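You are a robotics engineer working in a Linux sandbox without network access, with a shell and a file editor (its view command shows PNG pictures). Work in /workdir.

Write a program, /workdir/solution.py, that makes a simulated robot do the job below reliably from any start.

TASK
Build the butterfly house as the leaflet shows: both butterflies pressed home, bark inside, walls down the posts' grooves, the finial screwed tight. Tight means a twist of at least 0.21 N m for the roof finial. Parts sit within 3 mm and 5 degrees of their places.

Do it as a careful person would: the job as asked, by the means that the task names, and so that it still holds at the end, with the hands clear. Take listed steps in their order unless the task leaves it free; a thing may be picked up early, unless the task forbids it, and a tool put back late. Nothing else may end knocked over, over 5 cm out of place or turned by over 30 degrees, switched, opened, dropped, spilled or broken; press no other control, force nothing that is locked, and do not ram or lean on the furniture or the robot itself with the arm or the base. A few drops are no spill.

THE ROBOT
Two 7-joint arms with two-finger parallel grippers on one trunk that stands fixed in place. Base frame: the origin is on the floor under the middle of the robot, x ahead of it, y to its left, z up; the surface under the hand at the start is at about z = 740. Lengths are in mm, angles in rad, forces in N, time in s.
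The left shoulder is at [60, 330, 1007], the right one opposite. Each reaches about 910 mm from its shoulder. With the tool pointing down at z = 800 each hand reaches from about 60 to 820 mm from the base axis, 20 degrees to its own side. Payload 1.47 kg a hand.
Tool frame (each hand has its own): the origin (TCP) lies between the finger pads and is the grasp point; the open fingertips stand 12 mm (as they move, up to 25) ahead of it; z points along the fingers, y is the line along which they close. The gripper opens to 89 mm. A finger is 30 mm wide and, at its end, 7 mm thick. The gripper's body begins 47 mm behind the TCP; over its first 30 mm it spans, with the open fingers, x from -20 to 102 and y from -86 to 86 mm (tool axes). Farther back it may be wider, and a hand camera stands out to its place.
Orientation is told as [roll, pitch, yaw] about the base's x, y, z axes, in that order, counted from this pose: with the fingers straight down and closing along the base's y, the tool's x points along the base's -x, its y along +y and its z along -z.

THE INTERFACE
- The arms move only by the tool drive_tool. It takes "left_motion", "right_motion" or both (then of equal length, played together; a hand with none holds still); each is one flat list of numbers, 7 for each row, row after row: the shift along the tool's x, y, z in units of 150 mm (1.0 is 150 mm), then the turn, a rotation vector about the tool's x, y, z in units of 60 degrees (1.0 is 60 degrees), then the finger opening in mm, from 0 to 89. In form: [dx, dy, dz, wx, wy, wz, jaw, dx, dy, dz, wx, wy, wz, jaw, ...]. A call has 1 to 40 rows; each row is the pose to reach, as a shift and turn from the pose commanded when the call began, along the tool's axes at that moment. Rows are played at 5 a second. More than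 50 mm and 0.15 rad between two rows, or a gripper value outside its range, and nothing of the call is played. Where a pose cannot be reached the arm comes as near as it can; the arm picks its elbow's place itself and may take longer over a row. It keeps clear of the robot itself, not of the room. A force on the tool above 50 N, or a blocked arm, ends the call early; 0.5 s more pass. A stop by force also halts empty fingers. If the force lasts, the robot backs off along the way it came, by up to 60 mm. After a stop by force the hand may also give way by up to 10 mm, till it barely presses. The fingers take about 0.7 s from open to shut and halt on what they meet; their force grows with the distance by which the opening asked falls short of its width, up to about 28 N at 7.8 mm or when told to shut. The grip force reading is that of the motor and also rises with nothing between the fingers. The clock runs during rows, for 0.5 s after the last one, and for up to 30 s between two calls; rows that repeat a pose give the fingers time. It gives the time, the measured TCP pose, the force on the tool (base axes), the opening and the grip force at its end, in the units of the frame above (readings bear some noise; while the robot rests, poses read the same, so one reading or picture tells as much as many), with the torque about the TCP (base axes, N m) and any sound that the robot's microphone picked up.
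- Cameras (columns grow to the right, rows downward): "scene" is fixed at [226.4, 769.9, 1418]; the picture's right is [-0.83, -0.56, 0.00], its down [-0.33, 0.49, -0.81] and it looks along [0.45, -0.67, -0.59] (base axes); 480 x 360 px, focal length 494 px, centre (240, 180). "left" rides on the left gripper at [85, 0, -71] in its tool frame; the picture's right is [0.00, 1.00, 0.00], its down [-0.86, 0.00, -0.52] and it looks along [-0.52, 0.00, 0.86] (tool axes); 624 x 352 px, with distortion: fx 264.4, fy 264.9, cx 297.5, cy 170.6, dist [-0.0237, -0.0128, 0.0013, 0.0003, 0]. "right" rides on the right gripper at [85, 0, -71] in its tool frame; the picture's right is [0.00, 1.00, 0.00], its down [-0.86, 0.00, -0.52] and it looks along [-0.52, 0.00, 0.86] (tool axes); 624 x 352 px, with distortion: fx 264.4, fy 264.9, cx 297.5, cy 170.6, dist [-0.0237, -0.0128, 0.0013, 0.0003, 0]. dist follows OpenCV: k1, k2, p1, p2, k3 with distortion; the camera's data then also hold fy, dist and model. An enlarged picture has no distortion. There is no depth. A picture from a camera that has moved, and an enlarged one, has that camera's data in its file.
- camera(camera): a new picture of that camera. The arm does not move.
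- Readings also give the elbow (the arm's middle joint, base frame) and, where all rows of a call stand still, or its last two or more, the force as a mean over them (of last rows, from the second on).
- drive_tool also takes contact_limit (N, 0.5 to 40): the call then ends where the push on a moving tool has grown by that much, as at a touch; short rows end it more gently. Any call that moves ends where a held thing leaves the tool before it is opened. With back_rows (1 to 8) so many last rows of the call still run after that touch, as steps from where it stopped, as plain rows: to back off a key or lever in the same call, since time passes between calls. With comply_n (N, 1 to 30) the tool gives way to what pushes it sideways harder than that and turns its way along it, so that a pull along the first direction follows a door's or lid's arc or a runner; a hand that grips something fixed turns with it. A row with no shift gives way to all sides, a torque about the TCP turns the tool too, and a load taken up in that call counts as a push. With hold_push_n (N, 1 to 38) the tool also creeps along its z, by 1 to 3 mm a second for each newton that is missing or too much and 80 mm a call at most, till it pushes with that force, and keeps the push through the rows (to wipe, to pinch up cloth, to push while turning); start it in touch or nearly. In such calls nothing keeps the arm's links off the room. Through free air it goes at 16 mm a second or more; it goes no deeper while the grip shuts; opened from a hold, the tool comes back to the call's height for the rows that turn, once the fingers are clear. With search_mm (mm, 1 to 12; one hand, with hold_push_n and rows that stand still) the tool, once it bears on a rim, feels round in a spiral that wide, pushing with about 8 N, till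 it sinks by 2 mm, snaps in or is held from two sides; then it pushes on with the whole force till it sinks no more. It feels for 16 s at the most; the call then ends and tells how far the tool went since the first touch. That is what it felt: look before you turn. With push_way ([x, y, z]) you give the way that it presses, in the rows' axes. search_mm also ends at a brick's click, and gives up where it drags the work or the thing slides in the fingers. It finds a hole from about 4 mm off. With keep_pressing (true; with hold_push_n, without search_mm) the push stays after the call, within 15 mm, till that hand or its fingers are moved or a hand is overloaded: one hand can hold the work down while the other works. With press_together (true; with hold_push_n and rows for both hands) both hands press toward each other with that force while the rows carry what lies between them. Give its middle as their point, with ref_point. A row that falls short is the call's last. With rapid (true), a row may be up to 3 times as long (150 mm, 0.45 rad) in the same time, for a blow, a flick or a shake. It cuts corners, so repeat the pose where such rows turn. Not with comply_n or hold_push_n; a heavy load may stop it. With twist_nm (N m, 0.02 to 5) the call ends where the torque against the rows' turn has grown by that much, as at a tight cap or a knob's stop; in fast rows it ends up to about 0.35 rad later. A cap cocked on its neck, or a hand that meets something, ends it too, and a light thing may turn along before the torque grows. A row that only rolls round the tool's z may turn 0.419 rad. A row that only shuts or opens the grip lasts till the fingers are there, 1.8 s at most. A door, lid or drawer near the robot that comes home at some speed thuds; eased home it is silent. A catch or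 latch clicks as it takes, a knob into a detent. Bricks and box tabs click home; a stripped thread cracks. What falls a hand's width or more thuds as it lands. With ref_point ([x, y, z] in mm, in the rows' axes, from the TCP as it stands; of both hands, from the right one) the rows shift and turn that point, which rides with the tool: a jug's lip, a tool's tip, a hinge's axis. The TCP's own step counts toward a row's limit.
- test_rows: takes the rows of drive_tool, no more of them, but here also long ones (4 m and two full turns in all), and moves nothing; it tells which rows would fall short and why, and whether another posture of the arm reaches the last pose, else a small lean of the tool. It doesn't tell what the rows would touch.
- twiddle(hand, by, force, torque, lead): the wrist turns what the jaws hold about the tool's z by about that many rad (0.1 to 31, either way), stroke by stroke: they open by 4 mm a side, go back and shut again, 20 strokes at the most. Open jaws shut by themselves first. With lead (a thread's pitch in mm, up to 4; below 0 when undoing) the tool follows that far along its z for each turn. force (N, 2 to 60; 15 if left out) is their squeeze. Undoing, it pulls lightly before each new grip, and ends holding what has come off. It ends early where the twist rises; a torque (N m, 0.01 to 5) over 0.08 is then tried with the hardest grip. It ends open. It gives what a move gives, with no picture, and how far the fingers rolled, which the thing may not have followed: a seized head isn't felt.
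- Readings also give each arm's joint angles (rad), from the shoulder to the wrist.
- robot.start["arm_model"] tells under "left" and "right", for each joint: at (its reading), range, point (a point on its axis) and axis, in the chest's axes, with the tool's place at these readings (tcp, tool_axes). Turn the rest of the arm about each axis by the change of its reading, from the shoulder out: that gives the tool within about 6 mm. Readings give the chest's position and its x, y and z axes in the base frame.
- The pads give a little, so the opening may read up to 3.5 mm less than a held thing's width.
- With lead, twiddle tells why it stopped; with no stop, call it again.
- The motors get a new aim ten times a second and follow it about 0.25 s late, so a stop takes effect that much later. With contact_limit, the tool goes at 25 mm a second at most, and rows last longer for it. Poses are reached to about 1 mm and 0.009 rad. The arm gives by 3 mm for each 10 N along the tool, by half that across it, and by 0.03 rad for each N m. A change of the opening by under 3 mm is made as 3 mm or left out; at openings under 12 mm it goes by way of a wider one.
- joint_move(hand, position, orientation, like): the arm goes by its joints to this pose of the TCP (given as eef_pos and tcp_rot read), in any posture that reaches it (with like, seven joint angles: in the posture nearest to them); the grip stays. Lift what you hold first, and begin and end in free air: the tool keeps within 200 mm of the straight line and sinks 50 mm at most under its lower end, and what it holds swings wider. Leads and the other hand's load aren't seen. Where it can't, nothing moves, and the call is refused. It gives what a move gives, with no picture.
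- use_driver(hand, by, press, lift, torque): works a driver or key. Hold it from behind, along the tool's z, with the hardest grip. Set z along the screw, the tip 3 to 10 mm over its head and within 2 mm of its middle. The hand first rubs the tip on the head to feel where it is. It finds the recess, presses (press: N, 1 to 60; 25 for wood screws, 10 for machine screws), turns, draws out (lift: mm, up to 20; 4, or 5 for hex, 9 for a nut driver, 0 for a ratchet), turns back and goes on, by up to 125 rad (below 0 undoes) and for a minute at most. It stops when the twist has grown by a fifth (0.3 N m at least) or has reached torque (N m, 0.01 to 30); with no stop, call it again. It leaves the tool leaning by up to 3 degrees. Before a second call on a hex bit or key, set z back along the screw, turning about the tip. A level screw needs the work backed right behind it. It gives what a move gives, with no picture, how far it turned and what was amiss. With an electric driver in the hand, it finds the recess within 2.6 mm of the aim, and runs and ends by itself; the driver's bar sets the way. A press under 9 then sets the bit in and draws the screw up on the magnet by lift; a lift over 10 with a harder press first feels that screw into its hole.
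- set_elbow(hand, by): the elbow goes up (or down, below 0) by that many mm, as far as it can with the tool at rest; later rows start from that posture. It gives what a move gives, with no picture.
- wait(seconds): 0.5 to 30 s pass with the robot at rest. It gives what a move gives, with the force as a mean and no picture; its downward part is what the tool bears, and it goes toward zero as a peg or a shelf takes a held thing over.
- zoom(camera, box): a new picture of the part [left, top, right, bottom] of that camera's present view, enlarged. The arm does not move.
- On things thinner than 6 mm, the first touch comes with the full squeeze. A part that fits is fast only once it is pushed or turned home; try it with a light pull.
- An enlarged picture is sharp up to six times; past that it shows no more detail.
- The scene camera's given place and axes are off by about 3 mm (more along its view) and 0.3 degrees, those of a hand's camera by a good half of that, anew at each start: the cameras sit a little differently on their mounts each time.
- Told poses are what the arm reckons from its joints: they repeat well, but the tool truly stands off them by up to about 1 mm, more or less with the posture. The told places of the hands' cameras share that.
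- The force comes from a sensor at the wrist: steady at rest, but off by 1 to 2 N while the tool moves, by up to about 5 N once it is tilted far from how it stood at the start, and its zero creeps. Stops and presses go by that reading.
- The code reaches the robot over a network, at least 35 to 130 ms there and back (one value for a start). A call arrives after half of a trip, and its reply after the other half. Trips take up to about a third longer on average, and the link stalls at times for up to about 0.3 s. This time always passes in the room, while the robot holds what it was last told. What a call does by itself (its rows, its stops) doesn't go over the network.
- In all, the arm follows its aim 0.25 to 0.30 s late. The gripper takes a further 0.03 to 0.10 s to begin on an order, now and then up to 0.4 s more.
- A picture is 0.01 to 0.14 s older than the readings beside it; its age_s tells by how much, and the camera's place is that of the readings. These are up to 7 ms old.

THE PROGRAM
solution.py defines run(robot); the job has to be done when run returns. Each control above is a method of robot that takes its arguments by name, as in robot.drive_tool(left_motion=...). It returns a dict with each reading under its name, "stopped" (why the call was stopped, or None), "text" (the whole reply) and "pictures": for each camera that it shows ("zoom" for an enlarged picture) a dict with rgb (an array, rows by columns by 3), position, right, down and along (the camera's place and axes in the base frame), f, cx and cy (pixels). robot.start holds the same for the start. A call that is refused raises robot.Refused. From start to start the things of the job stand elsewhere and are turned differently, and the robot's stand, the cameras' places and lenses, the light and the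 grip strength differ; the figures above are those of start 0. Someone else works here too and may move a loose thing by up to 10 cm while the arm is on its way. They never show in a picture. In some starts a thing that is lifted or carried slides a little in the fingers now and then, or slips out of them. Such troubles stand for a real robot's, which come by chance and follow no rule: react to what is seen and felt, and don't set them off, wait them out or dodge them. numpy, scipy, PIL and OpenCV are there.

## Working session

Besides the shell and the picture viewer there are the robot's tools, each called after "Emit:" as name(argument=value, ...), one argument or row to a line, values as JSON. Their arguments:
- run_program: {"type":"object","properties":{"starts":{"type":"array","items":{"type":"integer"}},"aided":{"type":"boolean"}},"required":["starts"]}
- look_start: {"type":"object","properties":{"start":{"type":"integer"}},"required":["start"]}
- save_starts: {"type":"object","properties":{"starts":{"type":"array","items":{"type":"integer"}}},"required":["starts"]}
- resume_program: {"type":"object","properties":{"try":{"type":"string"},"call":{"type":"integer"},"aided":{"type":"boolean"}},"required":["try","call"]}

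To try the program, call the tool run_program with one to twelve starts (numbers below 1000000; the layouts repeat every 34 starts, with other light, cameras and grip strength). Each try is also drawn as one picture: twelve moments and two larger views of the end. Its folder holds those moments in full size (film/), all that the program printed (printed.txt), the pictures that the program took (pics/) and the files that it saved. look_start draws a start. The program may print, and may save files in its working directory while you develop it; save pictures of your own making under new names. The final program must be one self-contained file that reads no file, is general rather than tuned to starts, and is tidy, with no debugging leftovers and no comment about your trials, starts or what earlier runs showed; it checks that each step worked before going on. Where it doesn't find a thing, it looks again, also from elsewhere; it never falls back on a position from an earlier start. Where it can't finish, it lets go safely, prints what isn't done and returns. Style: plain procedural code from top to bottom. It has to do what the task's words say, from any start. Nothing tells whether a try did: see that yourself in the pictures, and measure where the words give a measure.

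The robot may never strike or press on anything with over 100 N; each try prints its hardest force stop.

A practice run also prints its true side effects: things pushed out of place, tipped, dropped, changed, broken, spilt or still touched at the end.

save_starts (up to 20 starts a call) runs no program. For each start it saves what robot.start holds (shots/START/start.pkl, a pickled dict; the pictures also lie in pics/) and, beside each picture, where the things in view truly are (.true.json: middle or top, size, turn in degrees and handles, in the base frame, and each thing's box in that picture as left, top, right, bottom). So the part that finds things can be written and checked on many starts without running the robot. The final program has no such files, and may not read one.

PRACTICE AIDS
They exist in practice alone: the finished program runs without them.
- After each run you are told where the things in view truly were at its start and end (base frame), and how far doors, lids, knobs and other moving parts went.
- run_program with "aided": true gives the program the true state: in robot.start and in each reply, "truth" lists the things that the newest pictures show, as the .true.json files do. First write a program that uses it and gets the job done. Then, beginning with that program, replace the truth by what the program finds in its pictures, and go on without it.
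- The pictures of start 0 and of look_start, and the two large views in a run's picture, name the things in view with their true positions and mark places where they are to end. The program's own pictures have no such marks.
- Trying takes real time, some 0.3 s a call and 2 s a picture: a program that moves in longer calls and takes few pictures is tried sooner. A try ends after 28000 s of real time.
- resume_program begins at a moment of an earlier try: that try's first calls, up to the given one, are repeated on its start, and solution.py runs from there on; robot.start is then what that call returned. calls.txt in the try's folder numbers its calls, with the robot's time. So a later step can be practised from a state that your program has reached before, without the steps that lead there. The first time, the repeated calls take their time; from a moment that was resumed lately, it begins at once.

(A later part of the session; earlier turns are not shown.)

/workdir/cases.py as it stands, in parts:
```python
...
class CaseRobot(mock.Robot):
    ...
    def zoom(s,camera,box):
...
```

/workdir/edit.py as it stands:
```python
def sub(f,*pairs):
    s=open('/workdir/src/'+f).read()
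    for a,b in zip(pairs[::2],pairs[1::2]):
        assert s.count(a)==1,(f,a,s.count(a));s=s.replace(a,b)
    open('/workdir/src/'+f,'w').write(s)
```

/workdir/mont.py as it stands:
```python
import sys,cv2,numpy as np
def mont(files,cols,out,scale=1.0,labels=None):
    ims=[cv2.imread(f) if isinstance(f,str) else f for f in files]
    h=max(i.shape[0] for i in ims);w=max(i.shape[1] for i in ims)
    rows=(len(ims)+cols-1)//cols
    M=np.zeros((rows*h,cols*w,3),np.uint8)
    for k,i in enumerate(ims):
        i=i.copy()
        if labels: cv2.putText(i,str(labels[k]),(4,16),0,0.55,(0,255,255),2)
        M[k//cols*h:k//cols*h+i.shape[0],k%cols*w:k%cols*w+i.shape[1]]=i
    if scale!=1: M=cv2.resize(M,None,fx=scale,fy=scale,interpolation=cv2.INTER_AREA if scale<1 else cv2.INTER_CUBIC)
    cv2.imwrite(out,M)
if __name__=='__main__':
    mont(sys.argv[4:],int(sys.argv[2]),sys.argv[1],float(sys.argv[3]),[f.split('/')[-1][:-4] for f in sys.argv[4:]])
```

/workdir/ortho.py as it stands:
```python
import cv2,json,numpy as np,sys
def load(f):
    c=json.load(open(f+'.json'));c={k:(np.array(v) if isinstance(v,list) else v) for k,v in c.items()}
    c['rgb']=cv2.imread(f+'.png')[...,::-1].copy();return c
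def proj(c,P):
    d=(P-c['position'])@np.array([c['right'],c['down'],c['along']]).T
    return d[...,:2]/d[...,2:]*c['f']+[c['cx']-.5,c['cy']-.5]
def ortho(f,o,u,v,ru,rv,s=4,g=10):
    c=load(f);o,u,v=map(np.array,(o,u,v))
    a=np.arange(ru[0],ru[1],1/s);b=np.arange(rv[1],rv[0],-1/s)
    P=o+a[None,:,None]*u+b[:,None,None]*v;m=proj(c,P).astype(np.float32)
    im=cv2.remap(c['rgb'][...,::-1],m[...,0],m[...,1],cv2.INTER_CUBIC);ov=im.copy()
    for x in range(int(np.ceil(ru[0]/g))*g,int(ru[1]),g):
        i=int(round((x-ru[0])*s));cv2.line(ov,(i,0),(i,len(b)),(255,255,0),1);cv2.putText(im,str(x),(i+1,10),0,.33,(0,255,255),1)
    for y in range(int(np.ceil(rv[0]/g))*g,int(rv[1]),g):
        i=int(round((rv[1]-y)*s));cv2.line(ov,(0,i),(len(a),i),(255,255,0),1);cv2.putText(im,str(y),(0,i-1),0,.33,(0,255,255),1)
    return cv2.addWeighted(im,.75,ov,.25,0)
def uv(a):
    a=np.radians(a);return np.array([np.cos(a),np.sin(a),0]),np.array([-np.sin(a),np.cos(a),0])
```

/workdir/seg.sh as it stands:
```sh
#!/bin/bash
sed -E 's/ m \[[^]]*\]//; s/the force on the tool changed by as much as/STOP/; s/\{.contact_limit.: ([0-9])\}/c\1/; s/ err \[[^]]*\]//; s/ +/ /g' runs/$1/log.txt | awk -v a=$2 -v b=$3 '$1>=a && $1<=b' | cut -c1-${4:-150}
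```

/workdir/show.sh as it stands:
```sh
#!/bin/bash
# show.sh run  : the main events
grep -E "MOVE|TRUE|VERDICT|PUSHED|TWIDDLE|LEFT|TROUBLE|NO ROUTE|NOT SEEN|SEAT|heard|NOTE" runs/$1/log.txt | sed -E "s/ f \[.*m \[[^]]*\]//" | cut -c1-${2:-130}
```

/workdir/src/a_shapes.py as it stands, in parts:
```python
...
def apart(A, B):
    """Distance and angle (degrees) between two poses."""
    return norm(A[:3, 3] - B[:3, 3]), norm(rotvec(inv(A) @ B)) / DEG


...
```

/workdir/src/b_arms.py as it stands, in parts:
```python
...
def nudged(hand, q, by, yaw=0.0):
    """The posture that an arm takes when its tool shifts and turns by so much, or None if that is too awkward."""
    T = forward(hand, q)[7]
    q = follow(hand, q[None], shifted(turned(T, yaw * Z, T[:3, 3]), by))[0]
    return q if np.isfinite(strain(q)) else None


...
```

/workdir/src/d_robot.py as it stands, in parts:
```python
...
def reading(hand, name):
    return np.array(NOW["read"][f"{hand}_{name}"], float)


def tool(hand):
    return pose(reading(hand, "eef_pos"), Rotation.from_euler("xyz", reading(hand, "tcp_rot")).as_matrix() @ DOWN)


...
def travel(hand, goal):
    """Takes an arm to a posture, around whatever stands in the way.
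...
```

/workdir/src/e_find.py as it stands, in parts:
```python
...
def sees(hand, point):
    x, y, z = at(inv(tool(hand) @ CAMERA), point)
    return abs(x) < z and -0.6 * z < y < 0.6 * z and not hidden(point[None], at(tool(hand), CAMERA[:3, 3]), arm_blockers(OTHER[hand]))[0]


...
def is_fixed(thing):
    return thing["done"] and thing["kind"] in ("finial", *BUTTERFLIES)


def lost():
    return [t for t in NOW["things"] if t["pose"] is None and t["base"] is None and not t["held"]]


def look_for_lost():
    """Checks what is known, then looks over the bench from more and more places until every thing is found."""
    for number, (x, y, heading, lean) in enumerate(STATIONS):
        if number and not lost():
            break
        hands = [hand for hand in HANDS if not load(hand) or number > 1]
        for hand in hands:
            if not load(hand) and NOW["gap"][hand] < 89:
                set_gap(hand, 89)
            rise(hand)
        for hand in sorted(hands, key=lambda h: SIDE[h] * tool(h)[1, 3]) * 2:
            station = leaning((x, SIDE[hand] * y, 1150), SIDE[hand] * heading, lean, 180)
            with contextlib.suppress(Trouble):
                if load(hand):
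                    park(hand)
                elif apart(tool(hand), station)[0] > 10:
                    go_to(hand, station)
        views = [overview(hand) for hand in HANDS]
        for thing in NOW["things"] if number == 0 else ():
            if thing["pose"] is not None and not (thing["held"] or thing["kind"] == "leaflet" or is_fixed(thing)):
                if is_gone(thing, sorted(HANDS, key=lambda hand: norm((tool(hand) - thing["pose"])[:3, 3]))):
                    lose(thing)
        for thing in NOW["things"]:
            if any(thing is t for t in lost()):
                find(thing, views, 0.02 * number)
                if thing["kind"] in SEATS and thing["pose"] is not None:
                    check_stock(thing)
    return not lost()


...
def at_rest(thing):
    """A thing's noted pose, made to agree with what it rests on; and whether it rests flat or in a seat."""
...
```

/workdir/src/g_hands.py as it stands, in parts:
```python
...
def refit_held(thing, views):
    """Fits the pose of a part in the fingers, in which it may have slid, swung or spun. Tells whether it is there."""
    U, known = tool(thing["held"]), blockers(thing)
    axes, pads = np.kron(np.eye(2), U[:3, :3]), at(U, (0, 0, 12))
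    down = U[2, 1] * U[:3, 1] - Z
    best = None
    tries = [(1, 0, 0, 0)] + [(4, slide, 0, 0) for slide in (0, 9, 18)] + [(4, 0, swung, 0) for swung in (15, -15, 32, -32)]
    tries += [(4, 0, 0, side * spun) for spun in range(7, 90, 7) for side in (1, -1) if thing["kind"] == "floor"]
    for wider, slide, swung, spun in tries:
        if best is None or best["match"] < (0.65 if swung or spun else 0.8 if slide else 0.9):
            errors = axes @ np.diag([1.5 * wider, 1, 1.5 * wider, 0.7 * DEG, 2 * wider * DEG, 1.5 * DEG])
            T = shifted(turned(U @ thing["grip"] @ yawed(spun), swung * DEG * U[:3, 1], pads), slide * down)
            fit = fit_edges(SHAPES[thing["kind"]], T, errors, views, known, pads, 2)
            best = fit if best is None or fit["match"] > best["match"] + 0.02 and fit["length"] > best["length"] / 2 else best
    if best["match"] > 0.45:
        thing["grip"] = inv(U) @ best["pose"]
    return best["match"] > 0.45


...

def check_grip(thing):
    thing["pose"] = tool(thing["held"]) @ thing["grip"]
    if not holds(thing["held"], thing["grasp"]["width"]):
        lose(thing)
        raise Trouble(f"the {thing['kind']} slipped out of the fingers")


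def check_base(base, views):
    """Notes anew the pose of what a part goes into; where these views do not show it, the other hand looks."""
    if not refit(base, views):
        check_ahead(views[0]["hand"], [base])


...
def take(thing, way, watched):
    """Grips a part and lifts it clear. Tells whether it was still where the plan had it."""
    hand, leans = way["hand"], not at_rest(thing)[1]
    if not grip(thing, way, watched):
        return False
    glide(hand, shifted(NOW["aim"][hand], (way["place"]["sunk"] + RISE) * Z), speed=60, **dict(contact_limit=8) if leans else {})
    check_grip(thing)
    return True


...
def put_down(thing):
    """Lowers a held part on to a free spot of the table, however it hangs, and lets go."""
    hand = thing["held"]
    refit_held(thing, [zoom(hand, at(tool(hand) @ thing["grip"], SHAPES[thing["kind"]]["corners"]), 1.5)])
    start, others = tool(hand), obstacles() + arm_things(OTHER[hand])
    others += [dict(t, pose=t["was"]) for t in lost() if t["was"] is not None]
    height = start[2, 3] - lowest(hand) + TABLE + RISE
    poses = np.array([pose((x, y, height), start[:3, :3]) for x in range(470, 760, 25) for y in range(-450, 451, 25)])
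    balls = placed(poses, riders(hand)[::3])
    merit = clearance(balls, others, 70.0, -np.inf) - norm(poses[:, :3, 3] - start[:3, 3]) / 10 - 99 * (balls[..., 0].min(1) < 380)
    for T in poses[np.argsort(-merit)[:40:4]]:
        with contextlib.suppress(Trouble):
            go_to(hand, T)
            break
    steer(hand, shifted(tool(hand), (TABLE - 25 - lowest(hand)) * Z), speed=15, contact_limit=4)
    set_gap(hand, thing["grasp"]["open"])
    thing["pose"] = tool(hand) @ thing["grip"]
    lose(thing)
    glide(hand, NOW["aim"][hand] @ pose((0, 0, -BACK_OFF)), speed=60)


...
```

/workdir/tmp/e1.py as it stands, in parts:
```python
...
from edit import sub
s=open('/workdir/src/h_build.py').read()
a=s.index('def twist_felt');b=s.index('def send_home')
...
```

```bash
cd /workdir; cat dev.py; cat edit.py; cat smoke.py; cat mock.py; ls runs | tail -30
```

```text
import sys,os,json,time
sys.path.insert(0,'/workdir')
import glob as _g
for _f in sorted(_g.glob(os.environ.get('SRC','/workdir/src')+'/*.py')): exec(compile(open(_f).read(),_f,'exec'))
from ortho import load as load_pic
from mont import mont
np.set_printoptions(precision=2,suppress=True,linewidth=170)
def V(f,corr=(0,0,0)):
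    c=load_pic(f);return make_view(c,tuple(np.round(c['position']/3)),corr)
def draw(view,items,blockers=[],scale=1,im=None):
    im=cv2.resize(view['rgb'][...,::-1],None,fx=scale,fy=scale,interpolation=cv2.INTER_CUBIC) if im is None else im
    for model,T in items:
        p,px,n,l=visible_edges(model,T,view,blockers+view['blockers'],most=900)
        if not len(p): continue
        w,s=edge_peaks(view,px,n,7);ok=(s*np.exp(-.5*(w/1.2)**2)).max(1)>.3
        for q,o in zip(px,ok): cv2.circle(im,tuple(np.rint(((q+.5)*scale-.5)*8).astype(int)),5,(0,255,0) if o else (255,0,255),-1,cv2.LINE_AA,3)
    return im
def ypr(T):
    return np.r_[T[:3,3],Rotation.from_matrix(T[:3,:3]).as_euler('ZYX')/DEG]
import pickle
SURV=[0,4,5,6,9,17,22,27,32]
def survey_data(s):
    vs,tr=pickle.load(open(f'/workdir/runs/011_start{s}/views.pkl','rb'))
    for v in vs:
        v['smooth']=cv2.GaussianBlur(v['rgb'].astype(np.float32),(0,0),0.7);v['blockers']=[(gripper_solids(round(v['gap']))[:-3],v['tool'],1.5)]
    return vs,tr
def remount(v,corr):
    C=shifted(inv(v['from base']),inv(v['from base'])[:3,:3]@corr);return dict(v,eye=C[:3,3],**{'from base':inv(C)})
KIND={'butterfly house floor':'floor','grooved corner post':'post','plain back wall':'back wall','one-slot side wall':'side wall','three-slot front wall':'front wall','bark strip':'bark','butterfly house roof':'roof','copper nectar cup':'cup','roof finial':'finial','orange stem butterfly':'orange butterfly','blue stem butterfly':'blue butterfly'}
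def true_pose(t):
    k=KIND[t['name']];c=np.array(t['centre'])
    mid={'floor':(0,-33,122),'post':(0,0,80.5),'bark':(0,0,62.5),'roof':(0,0,34.5),'cup':(0,0,14),'finial':(0,0,20)}.get(k,(0,0,74.5) if 'wall' in k else (0,2,29.5))
    R=rot(Z*(t['yaw']+(90 if k=='bark' else 0))*DEG)
    if 'butterfly' in k or t['tilt']>30: R=R@rot(X*t['tilt']*DEG)
    T=pose(c,R)@pose(-np.array(mid))
    if k in('floor','roof','cup') and t['tilt']==0 and abs(T[2,3]-740)<1.1: T[2,3]=740
    return k,T
@functools.cache
def tiles_of(s):
    vs,tr=survey_data(s);o={}
    for h in HANDS:
        c=mount_error([v for v in vs if v['hand']==h and v['tag']=='cal'][0])
        o[h]=[remount(v,c) for v in vs if v['hand']==h and v['tag'] in('full','tile','cal')]
    return o,[true_pose(t) for t in tr]
def ortho_m(views,T,ru,rv,s=3,g=10):
    a=np.arange(ru[0],ru[1],1/s);b=np.arange(rv[1],rv[0],-1/s)
    P=at(T,np.stack(np.broadcast_arrays(a[None],b[:,None],0.),-1));im=np.zeros(P.shape[:2]+(3,),np.uint8)
    for v in sorted(views,key=lambda v:v['f']):
        px=project(v,P)[0];ok=in_picture(v,px);im[ok]=cv2.remap(v['rgb'][...,::-1],px.astype(np.float32),None,cv2.INTER_CUBIC)[ok]
    ov=im.copy()
    for x in range(int(np.ceil(ru[0]/g))*g,int(ru[1]),g):
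        i=int(round((x-ru[0])*s));cv2.line(ov,(i,0),(i,len(b)),(255,255,0),1)
        if x%(2*g)==0: cv2.putText(im,str(x),(i+1,10),0,.33,(0,0,255),1)
    for y in range(int(np.ceil(rv[0]/g))*g,int(rv[1]),g):
        i=int(round((rv[1]-y)*s));cv2.line(ov,(0,i),(len(a),i),(255,255,0),1);cv2.putText(im,str(y),(0,i-1),0,.33,(0,0,255),1)
    return cv2.addWeighted(im,.75,ov,.25,0)
def true_racks(tr):
    W=[T for k,T in tr if 'wall' in k];P=[T for k,T in tr if k=='post'];B=sorted([T for k,T in tr if k=='bark'],key=lambda T:-T[1,3]);o={}
    F=[T for k,T in tr if k=='front wall'][0];Bk=[T for k,T in tr if k=='back wall'][0];d=(Bk-F)[:3,3]
    c=np.mean([T[:3,3] for T in W],0);o['wall rack']=yawed(np.arctan2(d[1],d[0])/DEG-np.arctan2(100,-104)/DEG,(*c[:2],740))
    P=sorted(P,key=lambda T:T[1,3]);d=(P[-1]-P[0])[:3,3];c=np.mean([T[:3,3] for T in P],0);o['post rack']=yawed(np.arctan2(d[1],d[0])/DEG,(*c[:2],740))
    d=(B[1]-B[0])[:3,3];o['bark rack']=yawed(np.arctan2(d[1],d[0])/DEG,(*B[0][:2,3],740))@pose((91,0,0))
    return o
ALL=("leaflet","floor","wall rack","bark rack","post rack","roof","side wall","side wall","back wall","front wall","post","post","post","post","bark","bark","orange butterfly","blue butterfly","cup","finial")
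def versus(thing,tr):
    "distance of the middle and angle to the nearest true pose"
    k=thing['kind'];c=[T for j,T in tr if j==k]
    if not c or thing['pose'] is None: return (0,0)
    m=SHAPES[k]['middle'];T=thing['pose'];U=min(c,key=lambda U:norm(at(U,m)-at(T,m)))
    n={'roof':4,'cup':72,'bark':2,'post rack':2,'wall rack':2}.get(k,2 if 'wall' in k else 1)
    return norm(at(U,m)-at(T,m)),(min(apart(U,T@yawed(360*i/n))[1] for i in range(n)) if k!='finial' else abs(np.arccos(T[2,2])-np.arccos(U[2,2]))/DEG)
def world(tr):
    "things from a truth list"
    NOW['things']=[];tr=[true_pose(t) for t in tr if t['name'] in KIND];R={}
    for k,T in true_racks(tr).items(): R[k]=add_thing(k);R[k]['pose']=T@pose((0,2.5,0)) if k=='wall rack' else T
    add_thing('leaflet',pose((868,0,740)))
    for k,T in tr:
        t=add_thing(k);seat_in(t,R.get('wall rack' if k in WALLS else k+' rack'),T)
LOGF=[None]
def log(*a):
    if LOGF[0] is None: LOGF[0]=open('log.txt','w')
    print('%6.1f'%NOW['read']['t'],*a,file=LOGF[0],flush=True)
def start_no(): return int(os.path.basename(os.getcwd()).split('start')[1]) if 'start' in os.getcwd() else int(os.environ.get('START',0))
def status(h):
    r=NOW['read'];return f"{h[0]} at {ypr(tool(h))[:3].round(1)} gap {r[h+'_finger_gap']} f {r[h+'_ft_force']} m {r[h+'_moment']}"
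STD=('t','text','pictures','truth','stopped','chest position','chest axes')
TRUTH={};COUNT=[0]
def spy(pictures=True):
    "log calls and fits; save overlays"
    g=globals();_order=g['order'];_fit=g['fit_edges']
    def order(control,**a):
        r=_order(control,**a);COUNT[0]+=1
        if r.get('truth'): TRUTH['now']=r['truth']
        if control!='zoom':
            h=a.get('hand') or ('left' if 'left_motion' in a else 'right' if 'right_motion' in a else TRUTH.get('hand','left'));TRUTH['hand']=h
            ex={k:v for k,v in r.items() if k not in STD and not k.startswith(('left_','right_','stopped')) and 'joints allow' not in k}
            log('#%d'%COUNT[0],control[:5],{k:v for k,v in a.items() if 'motion' not in k and k not in('hand','position','orientation','like','push_way')} or '',status(h),(r.get('stopped') or '').split(':')[-1][:45],ex or '')
        return r
    def fit_edges(model,T0,errors,views,blockers,about=None,searches=1):
        f=_fit(model,T0,errors,views,blockers,about,searches);who=sys._getframe(1);name=who.f_code.co_name
        if name=='<listcomp>' or name=='<genexpr>': who=sys._getframe(2);name=who.f_code.co_name
        if name=='fit_anew': who=sys._getframe(2);name=who.f_code.co_name
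        if name in('refit','refit_held','is_gone','side_view','let_go'):
            th=who.f_locals.get('thing') or who.f_locals['base'];k=th['kind'];tr=[true_pose(t) for t in TRUTH.get('now',[]) if KIND.get(t['name'])==k];d=''
            if tr:
                m=SHAPES[k]['middle'];U=min((T for _,T in tr),key=lambda U:norm(at(U,m)-at(f['pose'],m)));d='vs truth %s'%(at(f['pose'],m)-at(U,m)).round(1)
            n=COUNT[0];log('   FIT',name,k,'m%.2f'%f['match'],'len%d'%f['length'],'moved %.1f mm %.1f deg'%apart(T0,f['pose']),ypr(f['pose']).round(1),'err',error_at(f,f['pose'][:3,3]).round(2),d)
            if pictures:
                os.makedirs('fits',exist_ok=True)
                pickle.dump(dict(kind=k,T0=T0,fit=f,errors=errors,about=about,views=[{a:b for a,b in v.items() if a not in('smooth','shares','blockers')}|dict(bl=[(b[1],len(b[0])) for b in v['blockers']]) for v in views],things=[(t['kind'],t['pose'] if not t['held'] else tool(t['held'])@t['grip'],t is th,t['base'] is th) for t in NOW['things']]),open(f'fits/{n:04d}_{name}_{k.replace(" ","")}.pkl','wb'))
                cv2.imwrite(f'fits/{n:04d}_{name}_{k.replace(" ","")}.jpg',np.vstack([draw(v,[(model,f['pose'])],blockers) for v in views]),[1,85])
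        return f
    g['order']=order;g['fit_edges']=fit_edges
def gauge():
    for h in HANDS:
        set_gap(h,89);e=mount_error(take_view(h,(130,200,470,352)));log('mount',h,e)
        if e is not None: NOW['mount'][h]=e

def sheet(run,names,cols=2,out='tmp/a.png',scale=1):
    "names: 'prefix:index' of overlay strips"
    ims=[]
    for n in names:
        n,_,i=n.partition(':');f=sorted(_g.glob(f'/workdir/runs/{run}/fits/*{n}*.jpg'))[0];im=cv2.imread(f);k=im.shape[0]//350
        ims+=[im[350*j:350*j+350] for j in ([int(c) for c in i] if i else range(k)) if j<k]
    ims+=[ims[0]*0]*(-len(ims)%cols)
    im=np.vstack([np.hstack(ims[i:i+cols]) for i in range(0,len(ims),cols)]);cv2.imwrite('/workdir/'+out,cv2.resize(im,None,fx=scale,fy=scale,interpolation=cv2.INTER_AREA))
def rec(run,name):
    "a saved fit: kind, T0, fit, views, things"
    r=pickle.load(open(sorted(_g.glob(f'/workdir/runs/{run}/fits/*{name}*.pkl'))[0],'rb'))
    for v in r['views']:
        v['smooth']=cv2.GaussianBlur(v['rgb'].astype(np.float32),(0,0),0.7);v['blockers']=[(gripper_solids(round(v['gap']))[:-3],v['tool'],1.5)]+[(gripper_solids(40),T,2.) for T,n in v['bl'][1:2]]
    r['known']=[(SHAPES[k]['solids'],T,1.) for k,T,me,member in r['things'] if T is not None and not me and not member and k!='leaflet'];return r
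def shrink(v,point,most=6):
    k=most/(v['f']/norm(point-v['eye']))
    if k>=1: return v
    w,h=int(624*k),int(350*k);k=w/624;rgb=cv2.resize(v['rgb'],None,fx=k,fy=k,interpolation=cv2.INTER_AREA)
    return dict(v,rgb=rgb,smooth=cv2.GaussianBlur(rgb.astype(np.float32),(0,0),0.7),f=v['f']*k,centre=(v['centre']+.5)*k-.5)
def narrate():
    "log the main events"
    g=globals()
    def wrap(name,before=None,after=None):
        f=g[name]
        def w(*a,**k):
            if before: log(*before(*a))
            try: r=f(*a,**k)
            except Trouble as e:
                if name=='work_on': log('TROUBLE',e)
                raise
            if after: log(*after(r,*a))
            return r
        g[name]=w
    wrap('work_on');wrap('put_down',lambda t:('NOTE put down',t['kind']));wrap('push_home',None,lambda r,t,*a:('PUSHED',t['kind'],round(r,1),NOW['heard']));wrap('note_done',None,None)
    wrap('travel',None,lambda r,h,q:('   travelled, posture off %.2f'%np.abs(reading(h,'joint angles')-q).max(),));wrap('settle_in',None,lambda r,t,T:('NOTE found',t['kind'],ypr(T).round(),t['base'] and t['base']['kind'],'vs truth %.1f mm %.1f deg'%versus(t,[true_pose(x) for x in TRUTH.get('now',[]) if x['name'] in KIND])))
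    wrap('take',lambda t,w,x:('MOVE',t['kind'],w['hand'],w['grasp']['lean'],w['grasp']['width'],ypr(t['pose']).round()),lambda r,*a:('took',) if r else('NOTE not taken',))
    wrap('lower',None,lambda r,t,w,T:('LEFT',r,((tool(w['hand'])@t['grip'])-T)[:3,3].round(1),w['place']['base'] and w['place']['base']['kind'],'drop',w['drop']))
    wrap('let_go',None,lambda r,t,b,T:true_seats('') or ('SEAT',ypr(t['seat'] if b else t['pose']).round(1)) if t['pose'] is not None else('NOT SEEN',))
    wrap('rehearse',None,lambda r,f,T:('NOTE rehearse',ypr(T)[[0,1,3]].round(),r[0],[m[0]['kind'] for m in r[1]]))
    wrap('twist_taken',None,lambda r,h:('TWIDDLE twist %.3f'%r,));wrap('hold_down',lambda h,f:('NOTE hold down',h),lambda r,*a:('NOTE held',))
    wrap('lose',lambda t:('NOTE lost',t['kind']))
    _fw=g['find_way']
    def find_way(*a):
        r=_fw(*a)
        if r is None: pickle.dump(a,open(f'noway{start_no()}_{COUNT[0]}.pkl','wb'));log('NOTE no way',a[0],ypr(forward(a[0],a[1])[7]).round(),ypr(forward(a[0],a[2])[7]).round())
        return r
    g['find_way']=find_way
def built(start,P,upto=7):
    "the world of a layout with the house built on a floor at P"
    from truths import truth
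    world(truth(start%34));fl=things_of('floor')[0];fl['pose']=P;NOW['site']=P
    for step in STEPS[:upto]:
        for x in step:
            t=[t for t in things_of(x[0]) if not t['done']][0];set_pose(t,P@x[1]);note_done(t,x,fl)
    return fl
SEEN={}
def true_seats(tag):
    "log how far the parts in the house truly are from their seats"
    tr=[(t,*true_pose(t)) for t in TRUTH.get('now',[]) if t['name'] in KIND];F=[T for t,k,T in tr if k=='floor']
    if not F: return
    o=[]
    for i,(k,S,_) in enumerate(x for step in STEPS for x in step):
        m=(0,0,36) if k in BUTTERFLIES else SHAPES[k]['middle']
        c=[(at(inv(F[0]),t['centre'])-at(S,(0,2,29.5) if k in BUTTERFLIES else m),t['tilt']) for t,j,T in tr if j==k]
        if c:
            d,tilt=min(c,key=lambda c:norm(c[0]))
            if norm(d)<25: SEEN[i]=(k,d.round(1).tolist(),tilt,round(NOW['read']['t']))
            if 2.2<norm(d)<25 or norm(d)<25 and tilt>2: o.append(SEEN[i][:3])
    if o: log('TRUE',tag,o)
def verdict():
    for c in ('scene','left','right'): order('camera',camera=c);true_seats('end')
    log('VERDICT seen',len(SEEN),'of 15; off:',[v for v in SEEN.values() if norm(np.array(v[1]))>2.2 or v[2]>2])
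# ---- fault injection (practice only): the fingers are opened in the middle of a carry, to try the recovery
class GiveUp(Exception): pass
def truth_of(kind,near=None):
    c=[t for t in TRUTH.get('now',[]) if KIND.get(t['name'])==kind]
    return [(np.round(t['centre']).astype(int).tolist(),'tilt',t['tilt'],'yaw',t['yaw']) for t in c]
def snapshot():
    th=NOW['things'];idx=lambda b:next(i for i,t in enumerate(th) if t is b)
    return [dict({k:v for k,v in t.items() if k!='base'},base=None if t['base'] is None else idx(t['base'])) for t in th]
def restore(snap):
    NOW['things']=[dict(t) for t in snap]
    for t in NOW['things']: t['base']=None if t['base'] is None else NOW['things'][t['base']]
def save_case(tag):
    tiles={}
    for h in HANDS:
        tiles[h]=[]
        for x0,y0,w,hh in [(45,0,510,288)]+[(x,y,178,100) for x in (0,149,298,446) for y in (0,84,168,252)]:
            v=take_view(h,(x0,y0,x0+w,y0+hh));tiles[h].append(dict(jpg=cv2.imencode('.jpg',v['rgb'],[1,95])[1],**{k:v[k] for k in('f','centre','eye','from base')}))
    order('camera',camera='scene')
    pickle.dump(dict(things=snapshot(),tiles=tiles,truth=TRUTH.get('now'),now={k:NOW[k] for k in('mount','wood','gap','aim','gauged')},read={k:v for k,v in NOW['read'].items() if k not in('pictures','truth')}),open(f'case_{tag}.pkl','wb'))
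def inject(chance,seed=0,most=6,cases=True):
    g=globals();rng=np.random.default_rng(start_no()+1000*seed);S=dict(rows=None,n=0,case=False,notfound=0)
    _play,_carry,_find,_work=g['play'],g['carry'],g['find'],g['work_on']
    def carry(thing,way):
        k=thing['kind'];p=chance.get(k,chance.get('wall',0) if k in WALLS else chance.get('butterfly',0) if k in BUTTERFLIES else 0)
        d=norm((tool(way['hand'])-way['pose']@inv(thing['grip']))[:3,3])
        S['rows']=int(rng.uniform(0,1)*(d/20+6)) if rng.random()<p and S['n']<most and thing.get('drops',0)<1 else None
        try: return _carry(thing,way)
        finally: S['rows']=None
    def play(hand,poses,**o):
        th=load(hand)
        if S['rows'] is None or not th or sys._getframe(1).f_code.co_name!='travel': return _play(hand,poses,**o)
        if S['rows']>=len(poses): S['rows']-=len(poses);return _play(hand,poses,**o)
        k=S['rows'];S['rows']=None;S['n']+=1;S['case']=cases;th['drops']=th.get('drops',0)+1
        part=list(poses[:k+3]);gaps=[0]*k+[min(89,th['grasp']['width']+12)]*3
        rows=[float(v) for T,gp in zip(part,gaps) for s in [inv(NOW['aim'][hand])@T] for v in (*s[:3,3]/150,*rotvec(s)/(60*DEG),gp)]
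        order('drive_tool',**{hand+'_motion':rows});NOW['aim'][hand]=tool(hand);set_gap(hand,min(89,th['grasp']['width']+12));order('wait',seconds=2);set_gap(hand,0)
        r=order('camera',camera='scene');cv2.imwrite(f'drop{S["n"]}.jpg',order('zoom',camera='scene',box=[60.,20.,420.,290.])['pictures']['zoom']['rgb'][...,::-1])
        log('NOTE DROP',S['n'],th['kind'],'from',at(tool(hand)@th['grip'],SHAPES[th['kind']]['middle']).round(),'truth',truth_of(th['kind']));true_seats('drop')
        return False
    def find(thing,views,*a):
        if S['case']: S['case']=False;save_case(S['n'])
        return _find(thing,views,*a)
    def work_on(seats,floor,troubles):
        if troubles>=7 or S['notfound']>=2:
            S['notfound']=0;th=next((t for t in lost()+NOW['things'] if t['kind'] in [s[0] for s in seats] and not t['done'] and (t['pose'] is None or t.get('drops'))),None) or next(t for t in NOW['things'] if t['kind'] in [s[0] for s in seats] and not t['done'])
            order('camera',camera='scene');log('NOTE GIVE UP',th['kind'],truth_of(th['kind']));raise GiveUp(th)
        try: r=_work(seats,floor,troubles);S['notfound']=0;return r
        except Trouble as e: S['notfound']=(S['notfound']+1)*str(e).startswith('not found');raise
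    _build=g['build']
    def build():
        while True:
            try: return _build()
            except GiveUp as e:
                th=e.args[0]
                if th['kind'] in('floor','post','roof','finial'): return
                if th['held']: put_down(th)
                step=next(s for s in STEPS if any(x[0]==th['kind'] for x in s));x=next(x for x in open_seats(step,things_of('floor')[0]) if x[0]==th['kind'])
                step[:]=[y for y in step if y is not x];th['drops']=9
                NOW['things']=[t for t in NOW['things'] if t is not th or t['pose'] is not None]
    g.update(play=play,carry=carry,find=find,work_on=work_on,build=build)
def sub(f,*pairs):
    s=open('/workdir/src/'+f).read()
    for a,b in zip(pairs[::2],pairs[1::2]):
        assert s.count(a)==1,(f,a,s.count(a));s=s.replace(a,b)
    open('/workdir/src/'+f,'w').write(s)
"runs the job against the kinematic stand-in with fits that always agree"
import dev,mock,os,sys,runpy,numpy as np,time,pickle
from truths import truth
dev.fit_edges=lambda m,T0,e,v,b,about=None,searches=1: dict(pose=T0,match=.9,errors=e,about=T0[:3,3],length=999)
dev.holds=lambda h,w: dev.NOW['gap'][h]==0
dev.look_for_lost=lambda:True
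dev.screw_on=lambda t,f,h:(t.update(done=True),dev.let_go(t,f,h))
def pd(t):
    dev.log('NOTE put down',t['kind']);dev.set_gap(t['held'],89);p=next(dev.table_spots(t,dev.resting(t['kind'],*dev.RESTS.get(t['kind'],[(0,0)])[0]),dev.obstacles(t),1));dev.seat_in(t,None,p['poses'][0])
dev.put_down=pd
os.chdir('/workdir/tmp');dev.spy(False);dev.narrate()
for n in sys.argv[1:] or ['0']:
    os.environ['START']=n;dev.LOGF[0]=open(f'smoke{n}.txt','w');t=time.time();dev.begin(mock.Robot(int(n)));dev.world(truth(int(n)))
    if os.environ.get('SITED'): dev.NOW['things']=pickle.load(open(f'sited{n}.pkl','rb'));dev.NOW['site']=dev.things_of('floor')[0]['pose']
    dev.build();print(n,'%.0fs'%(time.time()-t),'sim %.0f'%dev.NOW['read']['t'],[t['kind'] for t in dev.NOW['things'] if not t['done'] and t['kind'] not in('leaflet','floor',*dev.SEATS)],flush=True)
"kinematic stand-in for smoke tests"
import pickle,sys,runpy,os
import dev as D
import numpy as np
from scipy.spatial.transform import Rotation
class Robot:
    class Refused(Exception): pass
    def __init__(s,n=0):
        s.start=pickle.load(open(f'/workdir/shots/{n}/start.pkl','rb'));s.r=dict(s.start);s.q={h:np.array(s.start[h+'_joint angles']) for h in D.HANDS}
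    def out(s,**k):
        for h in D.HANDS:
            T=D.forward(h,s.q[h])[7];s.r[h+'_eef_pos']=T[:3,3].tolist();s.r[h+'_tcp_rot']=Rotation.from_matrix(T[:3,:3]@D.DOWN).as_euler('xyz').tolist();s.r[h+'_joint angles']=s.q[h].tolist()
        return dict(s.r,**k)
    def joint_move(s,hand,position,orientation,like):
        s.r['t']+=.7+np.abs(s.q[hand]-like).max();s.q[hand]=np.array(like);return s.out()
    def twiddle(s,**k): return s.out(stopped='tight',text='')
    def wait(s,seconds):
        s.r['t']+=seconds;return s.out()
    def drive_tool(s,**k):
        for h in D.HANDS:
            if h+'_motion' in k:
                rows=np.reshape(k[h+'_motion'],(-1,7));T0=D.forward(h,s.q[h])[7];assert len(rows)<=40
                for r in rows:
                    s.q[h]=D.follow(h,s.q[h][None],T0@D.pose(r[:3]*150,D.rot(r[3:6]*60*D.DEG)))[0];s.r[h+'_finger_gap']=r[6] or D.NOW.get('w',0);s.r['t']+=.2
                assert np.isfinite(s.q[h]).all()
        return s.out(**(dict(heard='snap') if sys._getframe(3).f_code.co_name=='glide' and sys._getframe(4).f_code.co_name=='push_home' or sys._getframe(4).f_code.co_name=='glide' and sys._getframe(5).f_code.co_name=='push_home' else {}))
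    def zoom(s,camera,box):
        T=D.forward(camera,s.q[camera])[7]@D.CAMERA;k=624/(box[2]-box[0])
        return s.out(pictures=dict(zoom=dict(rgb=np.full((350,624,3),128,np.uint8),position=T[:3,3],right=T[:3,0],down=T[:3,1],along=T[:3,2],f=264.4*k,cx=(297.5-box[0])*k,cy=(170.6-box[1])*k)))
class SurveyRobot(Robot):
    "zooms are made from the saved tiles (first station only)"
    def __init__(s,n):
        super().__init__(n);s.vs=D.survey_data(n)[0];s.zooms=0
        for h in D.HANDS: s.r[h+'_finger_gap']=[v for v in s.vs if v['hand']==h][0]['gap']
    def out(s,**k):
        r=super().out(**k)
        for h in D.HANDS:
            T=[v for v in s.vs if v['hand']==h][0]['tool']
            if D.norm(T[:3,3]-r[h+'_eef_pos'])<4: r[h+'_eef_pos']=T[:3,3].tolist();r[h+'_tcp_rot']=Rotation.from_matrix(T[:3,:3]@D.DOWN).as_euler('xyz').tolist()
        return r
    def zoom(s,camera,box):
        s.zooms+=1;vs=[v for v in s.vs if v['hand']==camera and v['tag']!='park'];C=D.inv(vs[0]['from base'])
        if D.norm(D.forward(camera,s.q[camera])[7][:3,3]-vs[0]['tool'][:3,3])>4: return super().zoom(camera,box)
        if tuple(box)==(130,200,470,352):
            v=vs[-1];return s.out(pictures=dict(zoom=dict(rgb=v['rgb'],position=C[:3,3],right=C[:3,0],down=C[:3,1],along=C[:3,2],f=v['f'],cx=v['centre'][0]+.5,cy=v['centre'][1]+.5)))
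        c=(np.reshape(box,(2,2))-(297.5,170.6))/264.4;u=c.copy()
        for _ in range(8): r2=(u**2).sum(1,keepdims=True);u=c/(1-.0237*r2-.0128*r2**2)
        f=min(624/(u[1,0]-u[0,0]),350/(u[1,1]-u[0,1]));cc=np.array([312,175])-u.mean(0)*f
        xy=(np.stack(np.meshgrid(np.arange(624)+.5,np.arange(350)+.5),-1)-cc)/f;im=np.zeros((350,624,3),np.uint8)
        for v in sorted(vs,key=lambda v:v['f']):
            px=xy*v['f']+v['centre'];ok=D.in_picture(v,px);src=v['rgb'] if v['f']<1.5*f else D.cv2.GaussianBlur(v['rgb'],(0,0),.6*v['f']/f)
            im[ok]=D.cv2.remap(src,px.astype(np.float32),None,D.cv2.INTER_CUBIC)[ok]
        return s.out(pictures=dict(zoom=dict(rgb=im,position=C[:3,3],right=C[:3,0],down=C[:3,1],along=C[:3,2],f=f,cx=cc[0],cy=cc[1])))
if __name__=='__main__':
    os.chdir('/workdir/tmp')
    for n in sys.argv[1:] or [0]: runpy.run_path('/workdir/solution.py')['run'](Robot(int(n)))
022_start10
022_start12
022_start13
022_start14
022_start15
022_start6
022_start7
023_start7
024_start7
025_start16
025_start17
025_start18
025_start19
025_start20
025_start21
025_start22
025_start23
025_start24
025_start25
025_start26
025_start27
026_start1
026_start15
026_start28
026_start29
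026_start30
026_start31
026_start33
026_start7
027_start0
```

```bash
cd /workdir; ./show.sh 026_start29 150 | head -40; echo; ./show.sh 026_start30 150 | tail -50
```

```text
  11.8 NOTE found floor [631.  22. 739. -80.  -0.   0.] None vs truth 1.3 mm 0.1 deg
  11.8 NOTE found wall rack [664. 280. 738. -70.   0.   1.] None vs truth 0.0 mm 0.0 deg
  11.8 NOTE found bark rack [ 501. -252.  740.  -98.    0.   -0.] None vs truth 0.0 mm 0.0 deg
  11.8 NOTE found post rack [478. 273. 740.  81.  -0.   0.] None vs truth 0.0 mm 0.0 deg
  11.8 NOTE found roof [ 687. -187.  741. -178.    0.    0.] None vs truth 1.9 mm 0.2 deg
  11.8 NOTE found orange butterfly [ 693. -283.  748.  -22.   -0.   80.] None vs truth 3.1 mm 0.5 deg
  11.8 NOTE found blue butterfly [ 567. -483.  747.  -92.    0.   80.] None vs truth 2.2 mm 0.5 deg
  11.8 NOTE found cup [ 827. -222.  740.   -6.   -1.    0.] None vs truth 1.4 mm 1.4 deg
  11.8 NOTE found finial [ 605. -426.  755. -159.   -1.   91.] None vs truth 1.3 mm 1.0 deg
  11.8 NOTE rehearse [631.  22. -80.] 2.0 []
  11.8 NOTE rehearse [530.  25.  90.] 0.0 ['floor']
  11.8 MOVE floor left 0 6 [631.  22. 739. -80.  -0.   0.]
  94.8 NOTE DROP 1 floor from [585.  -4. 927.] truth [([591, 3, 862], 'tilt', 0, 'yaw', -52.0)]
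  94.8 TROUBLE the arm stopped on its way
  94.8 NOTE lost floor
  94.8 TROUBLE the floor slipped out of the fingers
 111.3 NOTE found floor [616.  23. 739. -52.  -0.   0.] None vs truth 1.1 mm 0.1 deg
 111.3 NOTE rehearse [616.  23. -52.] 1.0 []
 111.3 NOTE rehearse [530.  25.  90.] 0.0 ['floor']
 111.3 MOVE floor left 0 6 [616.  23. 739. -52.  -0.   0.]
 161.4 LEFT False [-0.9 -0.9 16.5] None drop 0
 162.4 TROUBLE the floor would not go in
 166.2 NOTE put down floor
 175.1 NOTE lost floor
 182.0 NOTE found floor [493.  21. 740.  85.  -0.  -0.] None vs truth 0.8 mm 0.3 deg
 182.0 NOTE rehearse [493.  21.  85.] 0.0 []
 182.0 MOVE cup right 20 30 [ 827. -222.  740.   -6.   -1.    0.]
 228.3 TROUBLE the arm stopped on its way
 228.3 NOTE lost cup
 228.3 TROUBLE the cup slipped out of the fingers
 235.8 NOTE found cup [ 796. -159.  756. -118.  -33.   90.] None vs truth 0.9 mm 2.2 deg
 235.8 MOVE orange butterfly right 20 47.5 [ 693. -283.  748.  -22.   -0.   80.]
 271.4 NOTE DROP 2 orange butterfly from [ 687. -311.  863.] truth [([681, -287, 752], 'tilt', 80, 'yaw', -36.0)]
 271.4 TROUBLE the arm stopped on its way
 271.4 NOTE lost orange butterfly
 271.4 TROUBLE the orange butterfly slipped out of the fingers
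 289.4 NOTE found orange butterfly [ 698. -265.  748.  -36.    0.   80.] None vs truth 3.4 mm 0.3 deg
 289.4 MOVE orange butterfly right 40 47.5 [ 698. -265.  748.  -36.    0.   80.]
 338.1 LEFT True [0.5 0.  0.8] bark rack drop 0
 341.6 SEAT [84.6  0.   9.3 45.   0.3 -0.2]

1558.0 TROUBLE the fingers did not get hold of the post
1567.3 TROUBLE no part can be brought to its seat
1567.3 NOTE rehearse [552.  26. -90.] 1.0 []
1567.3 NOTE rehearse [550.  25. -90.] 1.0 ['floor']
1567.3 NOTE rehearse [530.  25.  90.] 1.0 ['floor']
1567.3 NOTE rehearse [550.  -5.  90.] 1.0 ['floor']
1567.3 NOTE rehearse [510.  -5.  90.] 1.0 ['floor']
1567.3 NOTE rehearse [570.  -5. -90.] 1.0 ['floor']
1567.3 NOTE rehearse [510.  55.  90.] 0.0 ['floor']
1567.3 MOVE floor left 0 6 [552.  26. 740. -90.  -0.  -0.]
1648.2 LEFT True [ 0.  -0.3  0.3] None drop 0
1652.8 TRUE  [('bark', [5.4, -0.2, 0.5], 5), ('bark', [6.4, 0.4, -0.5], 7)]
1652.8 SEAT [510.1  55.3 739.4  89.3  -0.    0. ]
1652.8 MOVE post right 90 20 [830. -30. 769.   7.  46.  96.]
1667.2 NOTE not taken
1667.2 TROUBLE no part can be brought to its seat
1680.7 NOTE lost post
1680.7 NOTE found post [847. -61. 752.  -9.  64.  82.] None vs truth 335.4 mm 161.8 deg
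1680.7 NOTE rehearse [510.  55.  89.] 1.0 []
1680.7 NOTE rehearse [530.  25.  90.] 1.0 ['floor']
1680.7 NOTE rehearse [510.  55.  90.] 1.0 ['floor']
1680.7 NOTE rehearse [510.  -5.  90.] 1.0 ['floor']
1680.7 NOTE rehearse [550.  25. -90.] 1.0 ['floor']
1680.7 NOTE rehearse [490.  25.  90.] 1.0 ['floor']
1680.7 NOTE rehearse [550.  -5.  90.] 1.0 ['floor']
1680.7 NOTE rehearse [530.  40. 120.] 1.0 ['floor']
1680.7 NOTE rehearse [550.  55.  90.] 1.0 ['floor']
1680.7 NOTE rehearse [530.  25.  60.] 1.0 ['floor']
1680.7 NOTE rehearse [570.  25.  80.] 1.0 ['floor']
1680.7 NOTE rehearse [570.  55. -90.] 1.0 ['floor']
1680.7 NOTE rehearse [570.  -5. -90.] 1.0 ['floor']
1680.7 TROUBLE no part can be brought to its seat
1680.7 NOTE rehearse [510.  55.  89.] 1.0 []
1680.7 NOTE rehearse [530.  25.  90.] 1.0 ['floor']
1680.7 NOTE rehearse [510.  55.  90.] 1.0 ['floor']
1680.7 NOTE rehearse [510.  -5.  90.] 1.0 ['floor']
1680.7 NOTE rehearse [550.  25. -90.] 1.0 ['floor']
1680.7 NOTE rehearse [490.  25.  90.] 1.0 ['floor']
1680.7 NOTE rehearse [550.  -5.  90.] 1.0 ['floor']
1680.7 NOTE rehearse [530.  40. 120.] 1.0 ['floor']
1680.7 NOTE rehearse [550.  55.  90.] 1.0 ['floor']
1680.7 NOTE rehearse [530.  25.  60.] 1.0 ['floor']
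1680.7 NOTE rehearse [570.  25.  80.] 1.0 ['floor']
1680.7 NOTE rehearse [570.  55. -90.] 1.0 ['floor']
1680.7 NOTE rehearse [570.  -5. -90.] 1.0 ['floor']
1758.3 TRUE end [('bark', [5.4, -0.2, 0.5], 5), ('bark', [6.4, 0.4, -0.5], 7)]
1758.3 TRUE end [('bark', [5.4, -0.2, 0.5], 5), ('bark', [6.4, 0.4, -0.5], 7)]
1758.3 TRUE end [('bark', [5.4, -0.2, 0.5], 5), ('bark', [6.4, 0.4, -0.5], 7)]
1758.3 VERDICT seen 11 of 15; off: [('bark', [5.4, -0.2, 0.5], 5, 1758), ('bark', [6.4, 0.4, -0.5], 7, 1758)]
1758.3 NOTE end ['bark rack', 'post rack', 'post', 'roof', 'finial']
```

```bash
cd /workdir; ./seg.sh 026_start29 111 176 190 | tail -42
```

```text
 143.6 #141 drive c5 l at [617.3 22.5 965.2] gap 19.7 f [-0.1, 0.5, 0.2] 
 144.8 #142 drive l at [617.3 22.4 965.3] gap 5.9 f [0.0, 0.3, 0.1] 
 146.2 #143 drive l at [ 617.4 22.6 1009.7] gap 5.9 f [0.1, 0.5, -3.2] 
 146.2 took
 148.7 #144 drive l at [ 588.5 23.2 1049.8] gap 5.9 f [0.3, 0.3, -3.6] 
 150.6 #145 drive l at [ 570.1 23.6 1031.8] gap 5.9 f [0.0, 0.3, -3.0] 
 152.2 #146 drive {'contact_limit': 10} l at [ 551.5 23.5 1017.4] gap 5.9 f [-0.1, 0.3, -3.3] 
 153.9 #147 drive {'contact_limit': 10} l at [ 530.4 25.3 1000.7] gap 5.9 f [0.1, 0.6, -2.9] 
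 155.1 #148 joint l at [ 530.5 25.5 1000.4] gap 5.9 f [-0.2, 0.1, -3.0] 
 155.1 travelled, posture off 0.02
 156.2 #149 wait {'seconds': 0.5} l at [ 530.4 25.5 1000.3] gap 5.9 f [0.0, 0.2, -3.0] 
 156.2 FIT refit_held floor m0.94 len1307 moved 10.1 mm 6.4 deg [522.6 17.7 774.7 84.5 2.3 1.8] vs truth [-0.3 -0. -0.4]
 158.2 #151 drive c6 l at [530.3 25.3 982.2] gap 5.9 f [0.2, 0.5, -2.1] STOP 
 159.2 #152 wait {'seconds': 0.5} l at [529.7 24.2 982.3] gap 5.9 f [0.1, 0.6, -2.6] 
 160.3 #153 drive c3 l at [529.7 24.3 982.3] gap 5.9 f [-0.1, 0.5, -2.2] STOP 
 161.4 #154 wait {'seconds': 0.5} l at [529.7 24.3 982.3] gap 5.9 f [0.1, 0.6, -2.7] 
 161.4 LEFT False [-0.9 -0.9 16.5] None drop 0
 162.4 #155 drive l at [ 530.1 24.8 1000.8] gap 5.9 f [-0.3, 0.2, -3.4] 
 162.4 TROUBLE the floor would not go in
 165.1 #156 joint r at [ 574.9 -230. 1149.5] gap 88.8 f [-0.2, -0.5, -0.3] 
 165.1 travelled, posture off 0.06
 166.2 #157 wait {'seconds': 0.5} r at [ 575.6 -231.1 1149.8] gap 88.8 f [-0.2, -0.4, -0.3] 
 166.2 FIT is_gone bark rack m0.94 len364 moved 1.5 mm 0.2 deg [ 499.7 -252.1 739.9 -98.1 -0. -0.1] 
 166.2 FIT is_gone bark m0.95 len192 moved 1.8 mm 0.5 deg [ 512.2 -162.9 748. -7.8 0.1 -0.1] vs truth [-0.7 -0.7 0.5]
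 166.2 FIT is_gone bark m0.82 len1134 moved 0.1 mm 0.1 deg [ 514. -163.2 748. -7.9 -0.4 -0.1] vs truth [ 0.6 -1. 0.5]
 166.2 FIT is_gone bark m0.00 len0 moved 0.0 mm 0.0 deg [ 507. -212.3 748.1 -7.8 -0.3 0. ] vs truth [ 0.6 -0.3 0.6]
 166.2 FIT is_gone bark m0.88 len1113 moved 0.7 mm 0.2 deg [ 507.5 -212.8 748.1 -7.8 -0.5 -0.1] vs truth [ 1. -0.7 0.6]
 166.2 FIT is_gone roof m0.91 len2273 moved 1.7 mm 0.3 deg [ 685.9 -188.3 739.6 -178. 0.1 0.2] vs truth [-0.2 -2.2 -0.4]
 166.2 FIT is_gone orange butterfly m0.82 len1263 moved 0.2 mm 0.2 deg [ 692.7 -282.7 748.1 -21.5 -0.3 79.7] vs truth [ 0.2 -0.4 3.4]
 166.2 FIT is_gone blue butterfly m0.83 len1369 moved 0.8 mm 0.1 deg [ 567.5 -483.4 746.9 -92.2 0.3 79.9] vs truth [ 0.8 -0.3 2. ]
 166.2 FIT is_gone cup m0.80 len1125 moved 2.8 mm 0.9 deg [ 824.8 -223.3 739. -4.9 0.4 -0.1] vs truth [-1.1 -2.3 -1. ]
 166.2 FIT is_gone finial m0.79 len582 moved 0.2 mm 1.1 deg [ 604.8 -426. 754.8 -159.3 -1.9 91.3] vs truth [ 0.8 -1.3 0.3]
 166.2 NOTE put down floor
 166.2 FIT refit_held floor m0.49 len1288 moved 3.5 mm 1.3 deg [528.6 22.7 773.7 89. 0.6 0.4] vs truth [ 1.5 5.5 15.5]
 166.2 FIT refit_held floor m0.91 len1212 moved 18.2 mm 4.4 deg [526.3 19. 758.3 85.8 0.8 0.6] vs truth [-0.4 0.2 -0.1]
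 166.2 FIT is_gone bark rack m0.90 len2455 moved 0.5 mm 0.1 deg [ 501.3 -252.3 739.6 -97.8 -0. 0. ] 
 166.2 FIT is_gone roof m0.88 len2485 moved 1.5 mm 0.2 deg [ 687. -187.3 741.5 -177.8 0.2 -0.1] vs truth [ 0.9 -1.3 1.5]
 170.3 #177 drive l at [ 495.1 25.1 1019.4] gap 5.9 f [0.1, 0.5, -2.9] 
 170.3 travelled, posture off 0.01
 174.0 #178 drive c4 l at [495. 24.6 982.3] gap 5.9 f [-0.6, 0.5, -2.1] STOP 
 175.1 #179 drive l at [495. 25.3 982.1] gap 20.0 f [0.0, 0.6, 0.0] 
 175.1 NOTE lost floor
```

```bash
cd /workdir; python - <<'E'
from edit import sub
sub('g_hands.py',
'''[(4, 0, swung, 0) for swung in (15, -15, 32, -32)]
''','''[(4, 0, side * swung, 0) for swung in (15, 32, 48, 64, 80)
                                                                        for side in (1, -1)]
''',
'''    """Grips a part and lifts it clear. Tells whether it was still where the plan had it."""
    hand, leans = way["hand"], not at_rest(thing)[1]
''','''    """Grips a part and lifts it clear. Tells whether it was where the plan had it, and hangs as planned."""
    hand, leans, may_swing = way["hand"], not at_rest(thing)[1], thing["kind"] in LONG and not thing["base"]
''',
'''    check_grip(thing)
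    return True


def hand_over''','''    check_grip(thing)
    planned = thing["grip"]
    if may_swing:
        higher = nudged(hand, reading(hand, "joint angles"), 80 * Z)
        if higher is not None:
            travel(hand, higher)
        look_at_held(thing)
    return apart(planned, thing["grip"])[1] < 8


def hand_over''',
'''def check_base(base, views):''','''def look_at_held(thing):
    """Notes anew how a part hangs in the fingers, from each hand that sees it."""
    check_grip(thing)
    hands = [hand for hand in HANDS if hand == thing["held"] or sees(hand, tool(thing["held"])[:3, 3])]
    return refit_held(thing, [zoom(hand, at(thing["pose"], SHAPES[thing["kind"]]["corners"]), 1.5) for hand in hands])


def check_base(base, views):''',
'''    check_grip(thing)
    there = refit_held(thing, [zoom(hand, at(thing["pose"], SHAPES[kind]["corners"]), 1.3) for hand in (giver, taker)])
''','''    there = look_at_held(thing)
''',
'''    refit_held(thing, [zoom(hand, at(tool(hand) @ thing["grip"], SHAPES[thing["kind"]]["corners"]), 1.5)])
    start,''','''    look_at_held(thing)
    start,''')
sub('h_build.py',
'''        check_grip(thing)
        if troubles and not lost():
            thing["failed"] +=''','''        check_grip(thing)
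        if troubles and not lost():
            look_at_held(thing)
            thing["failed"] +=''')
sub('e_find.py',
'''            if thing["pose"] is not None and not (thing["held"] or thing["kind"] == "leaflet" or is_fixed(thing)):
''','''            settled = is_fixed(thing) or thing["done"] and any(map(load, HANDS))
            if thing["pose"] is not None and not (thing["held"] or thing["kind"] == "leaflet" or settled):
''')
E
grep -n "tries = \[(1" -A4 src/g_hands.py; sed -i 's/^    wrap(.lose.,/    wrap("hand_over",lambda t,o,w:("NOTE hand over",t["kind"],o["hand"],o["grasp"]["lean"],w["grasp"]["lean"],w["grasp"]["width"]),lambda r,*a:("NOTE handed",));wrap("drag",lambda t,w:("NOTE drag",t["kind"],w["hand"],w["by"].round()));wrap("look_at_held",None,lambda r,t:("NOTE hangs",r,"%.1f mm %.1f deg"%apart(t["grip"],inv(t["grasp"]["tool"]))))\n&/' dev.py; grep -n "hand over" dev.py | cut -c1-80
```

```text
17:    tries = [(1, 0, 0, 0)] + [(4, slide, 0, 0) for slide in (0, 9, 18)] + [(4, 0, side * swung, 0) for swung in (15, 32, 48, 64, 80)
18-                                                                        for side in (1, -1)]
19-    tries += [(4, 0, 0, side * spun) for spun in range(7, 90, 7) for side in (1, -1) if thing["kind"] == "floor"]
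20-    for wider, slide, swung, spun in tries:
21-        if best is None or best["match"] < (0.65 if swung or spun else 0.8 if slide else 0.9):
159:    wrap("hand_over",lambda t,o,w:("NOTE hand over",t["kind"],o["hand"],o["g
```

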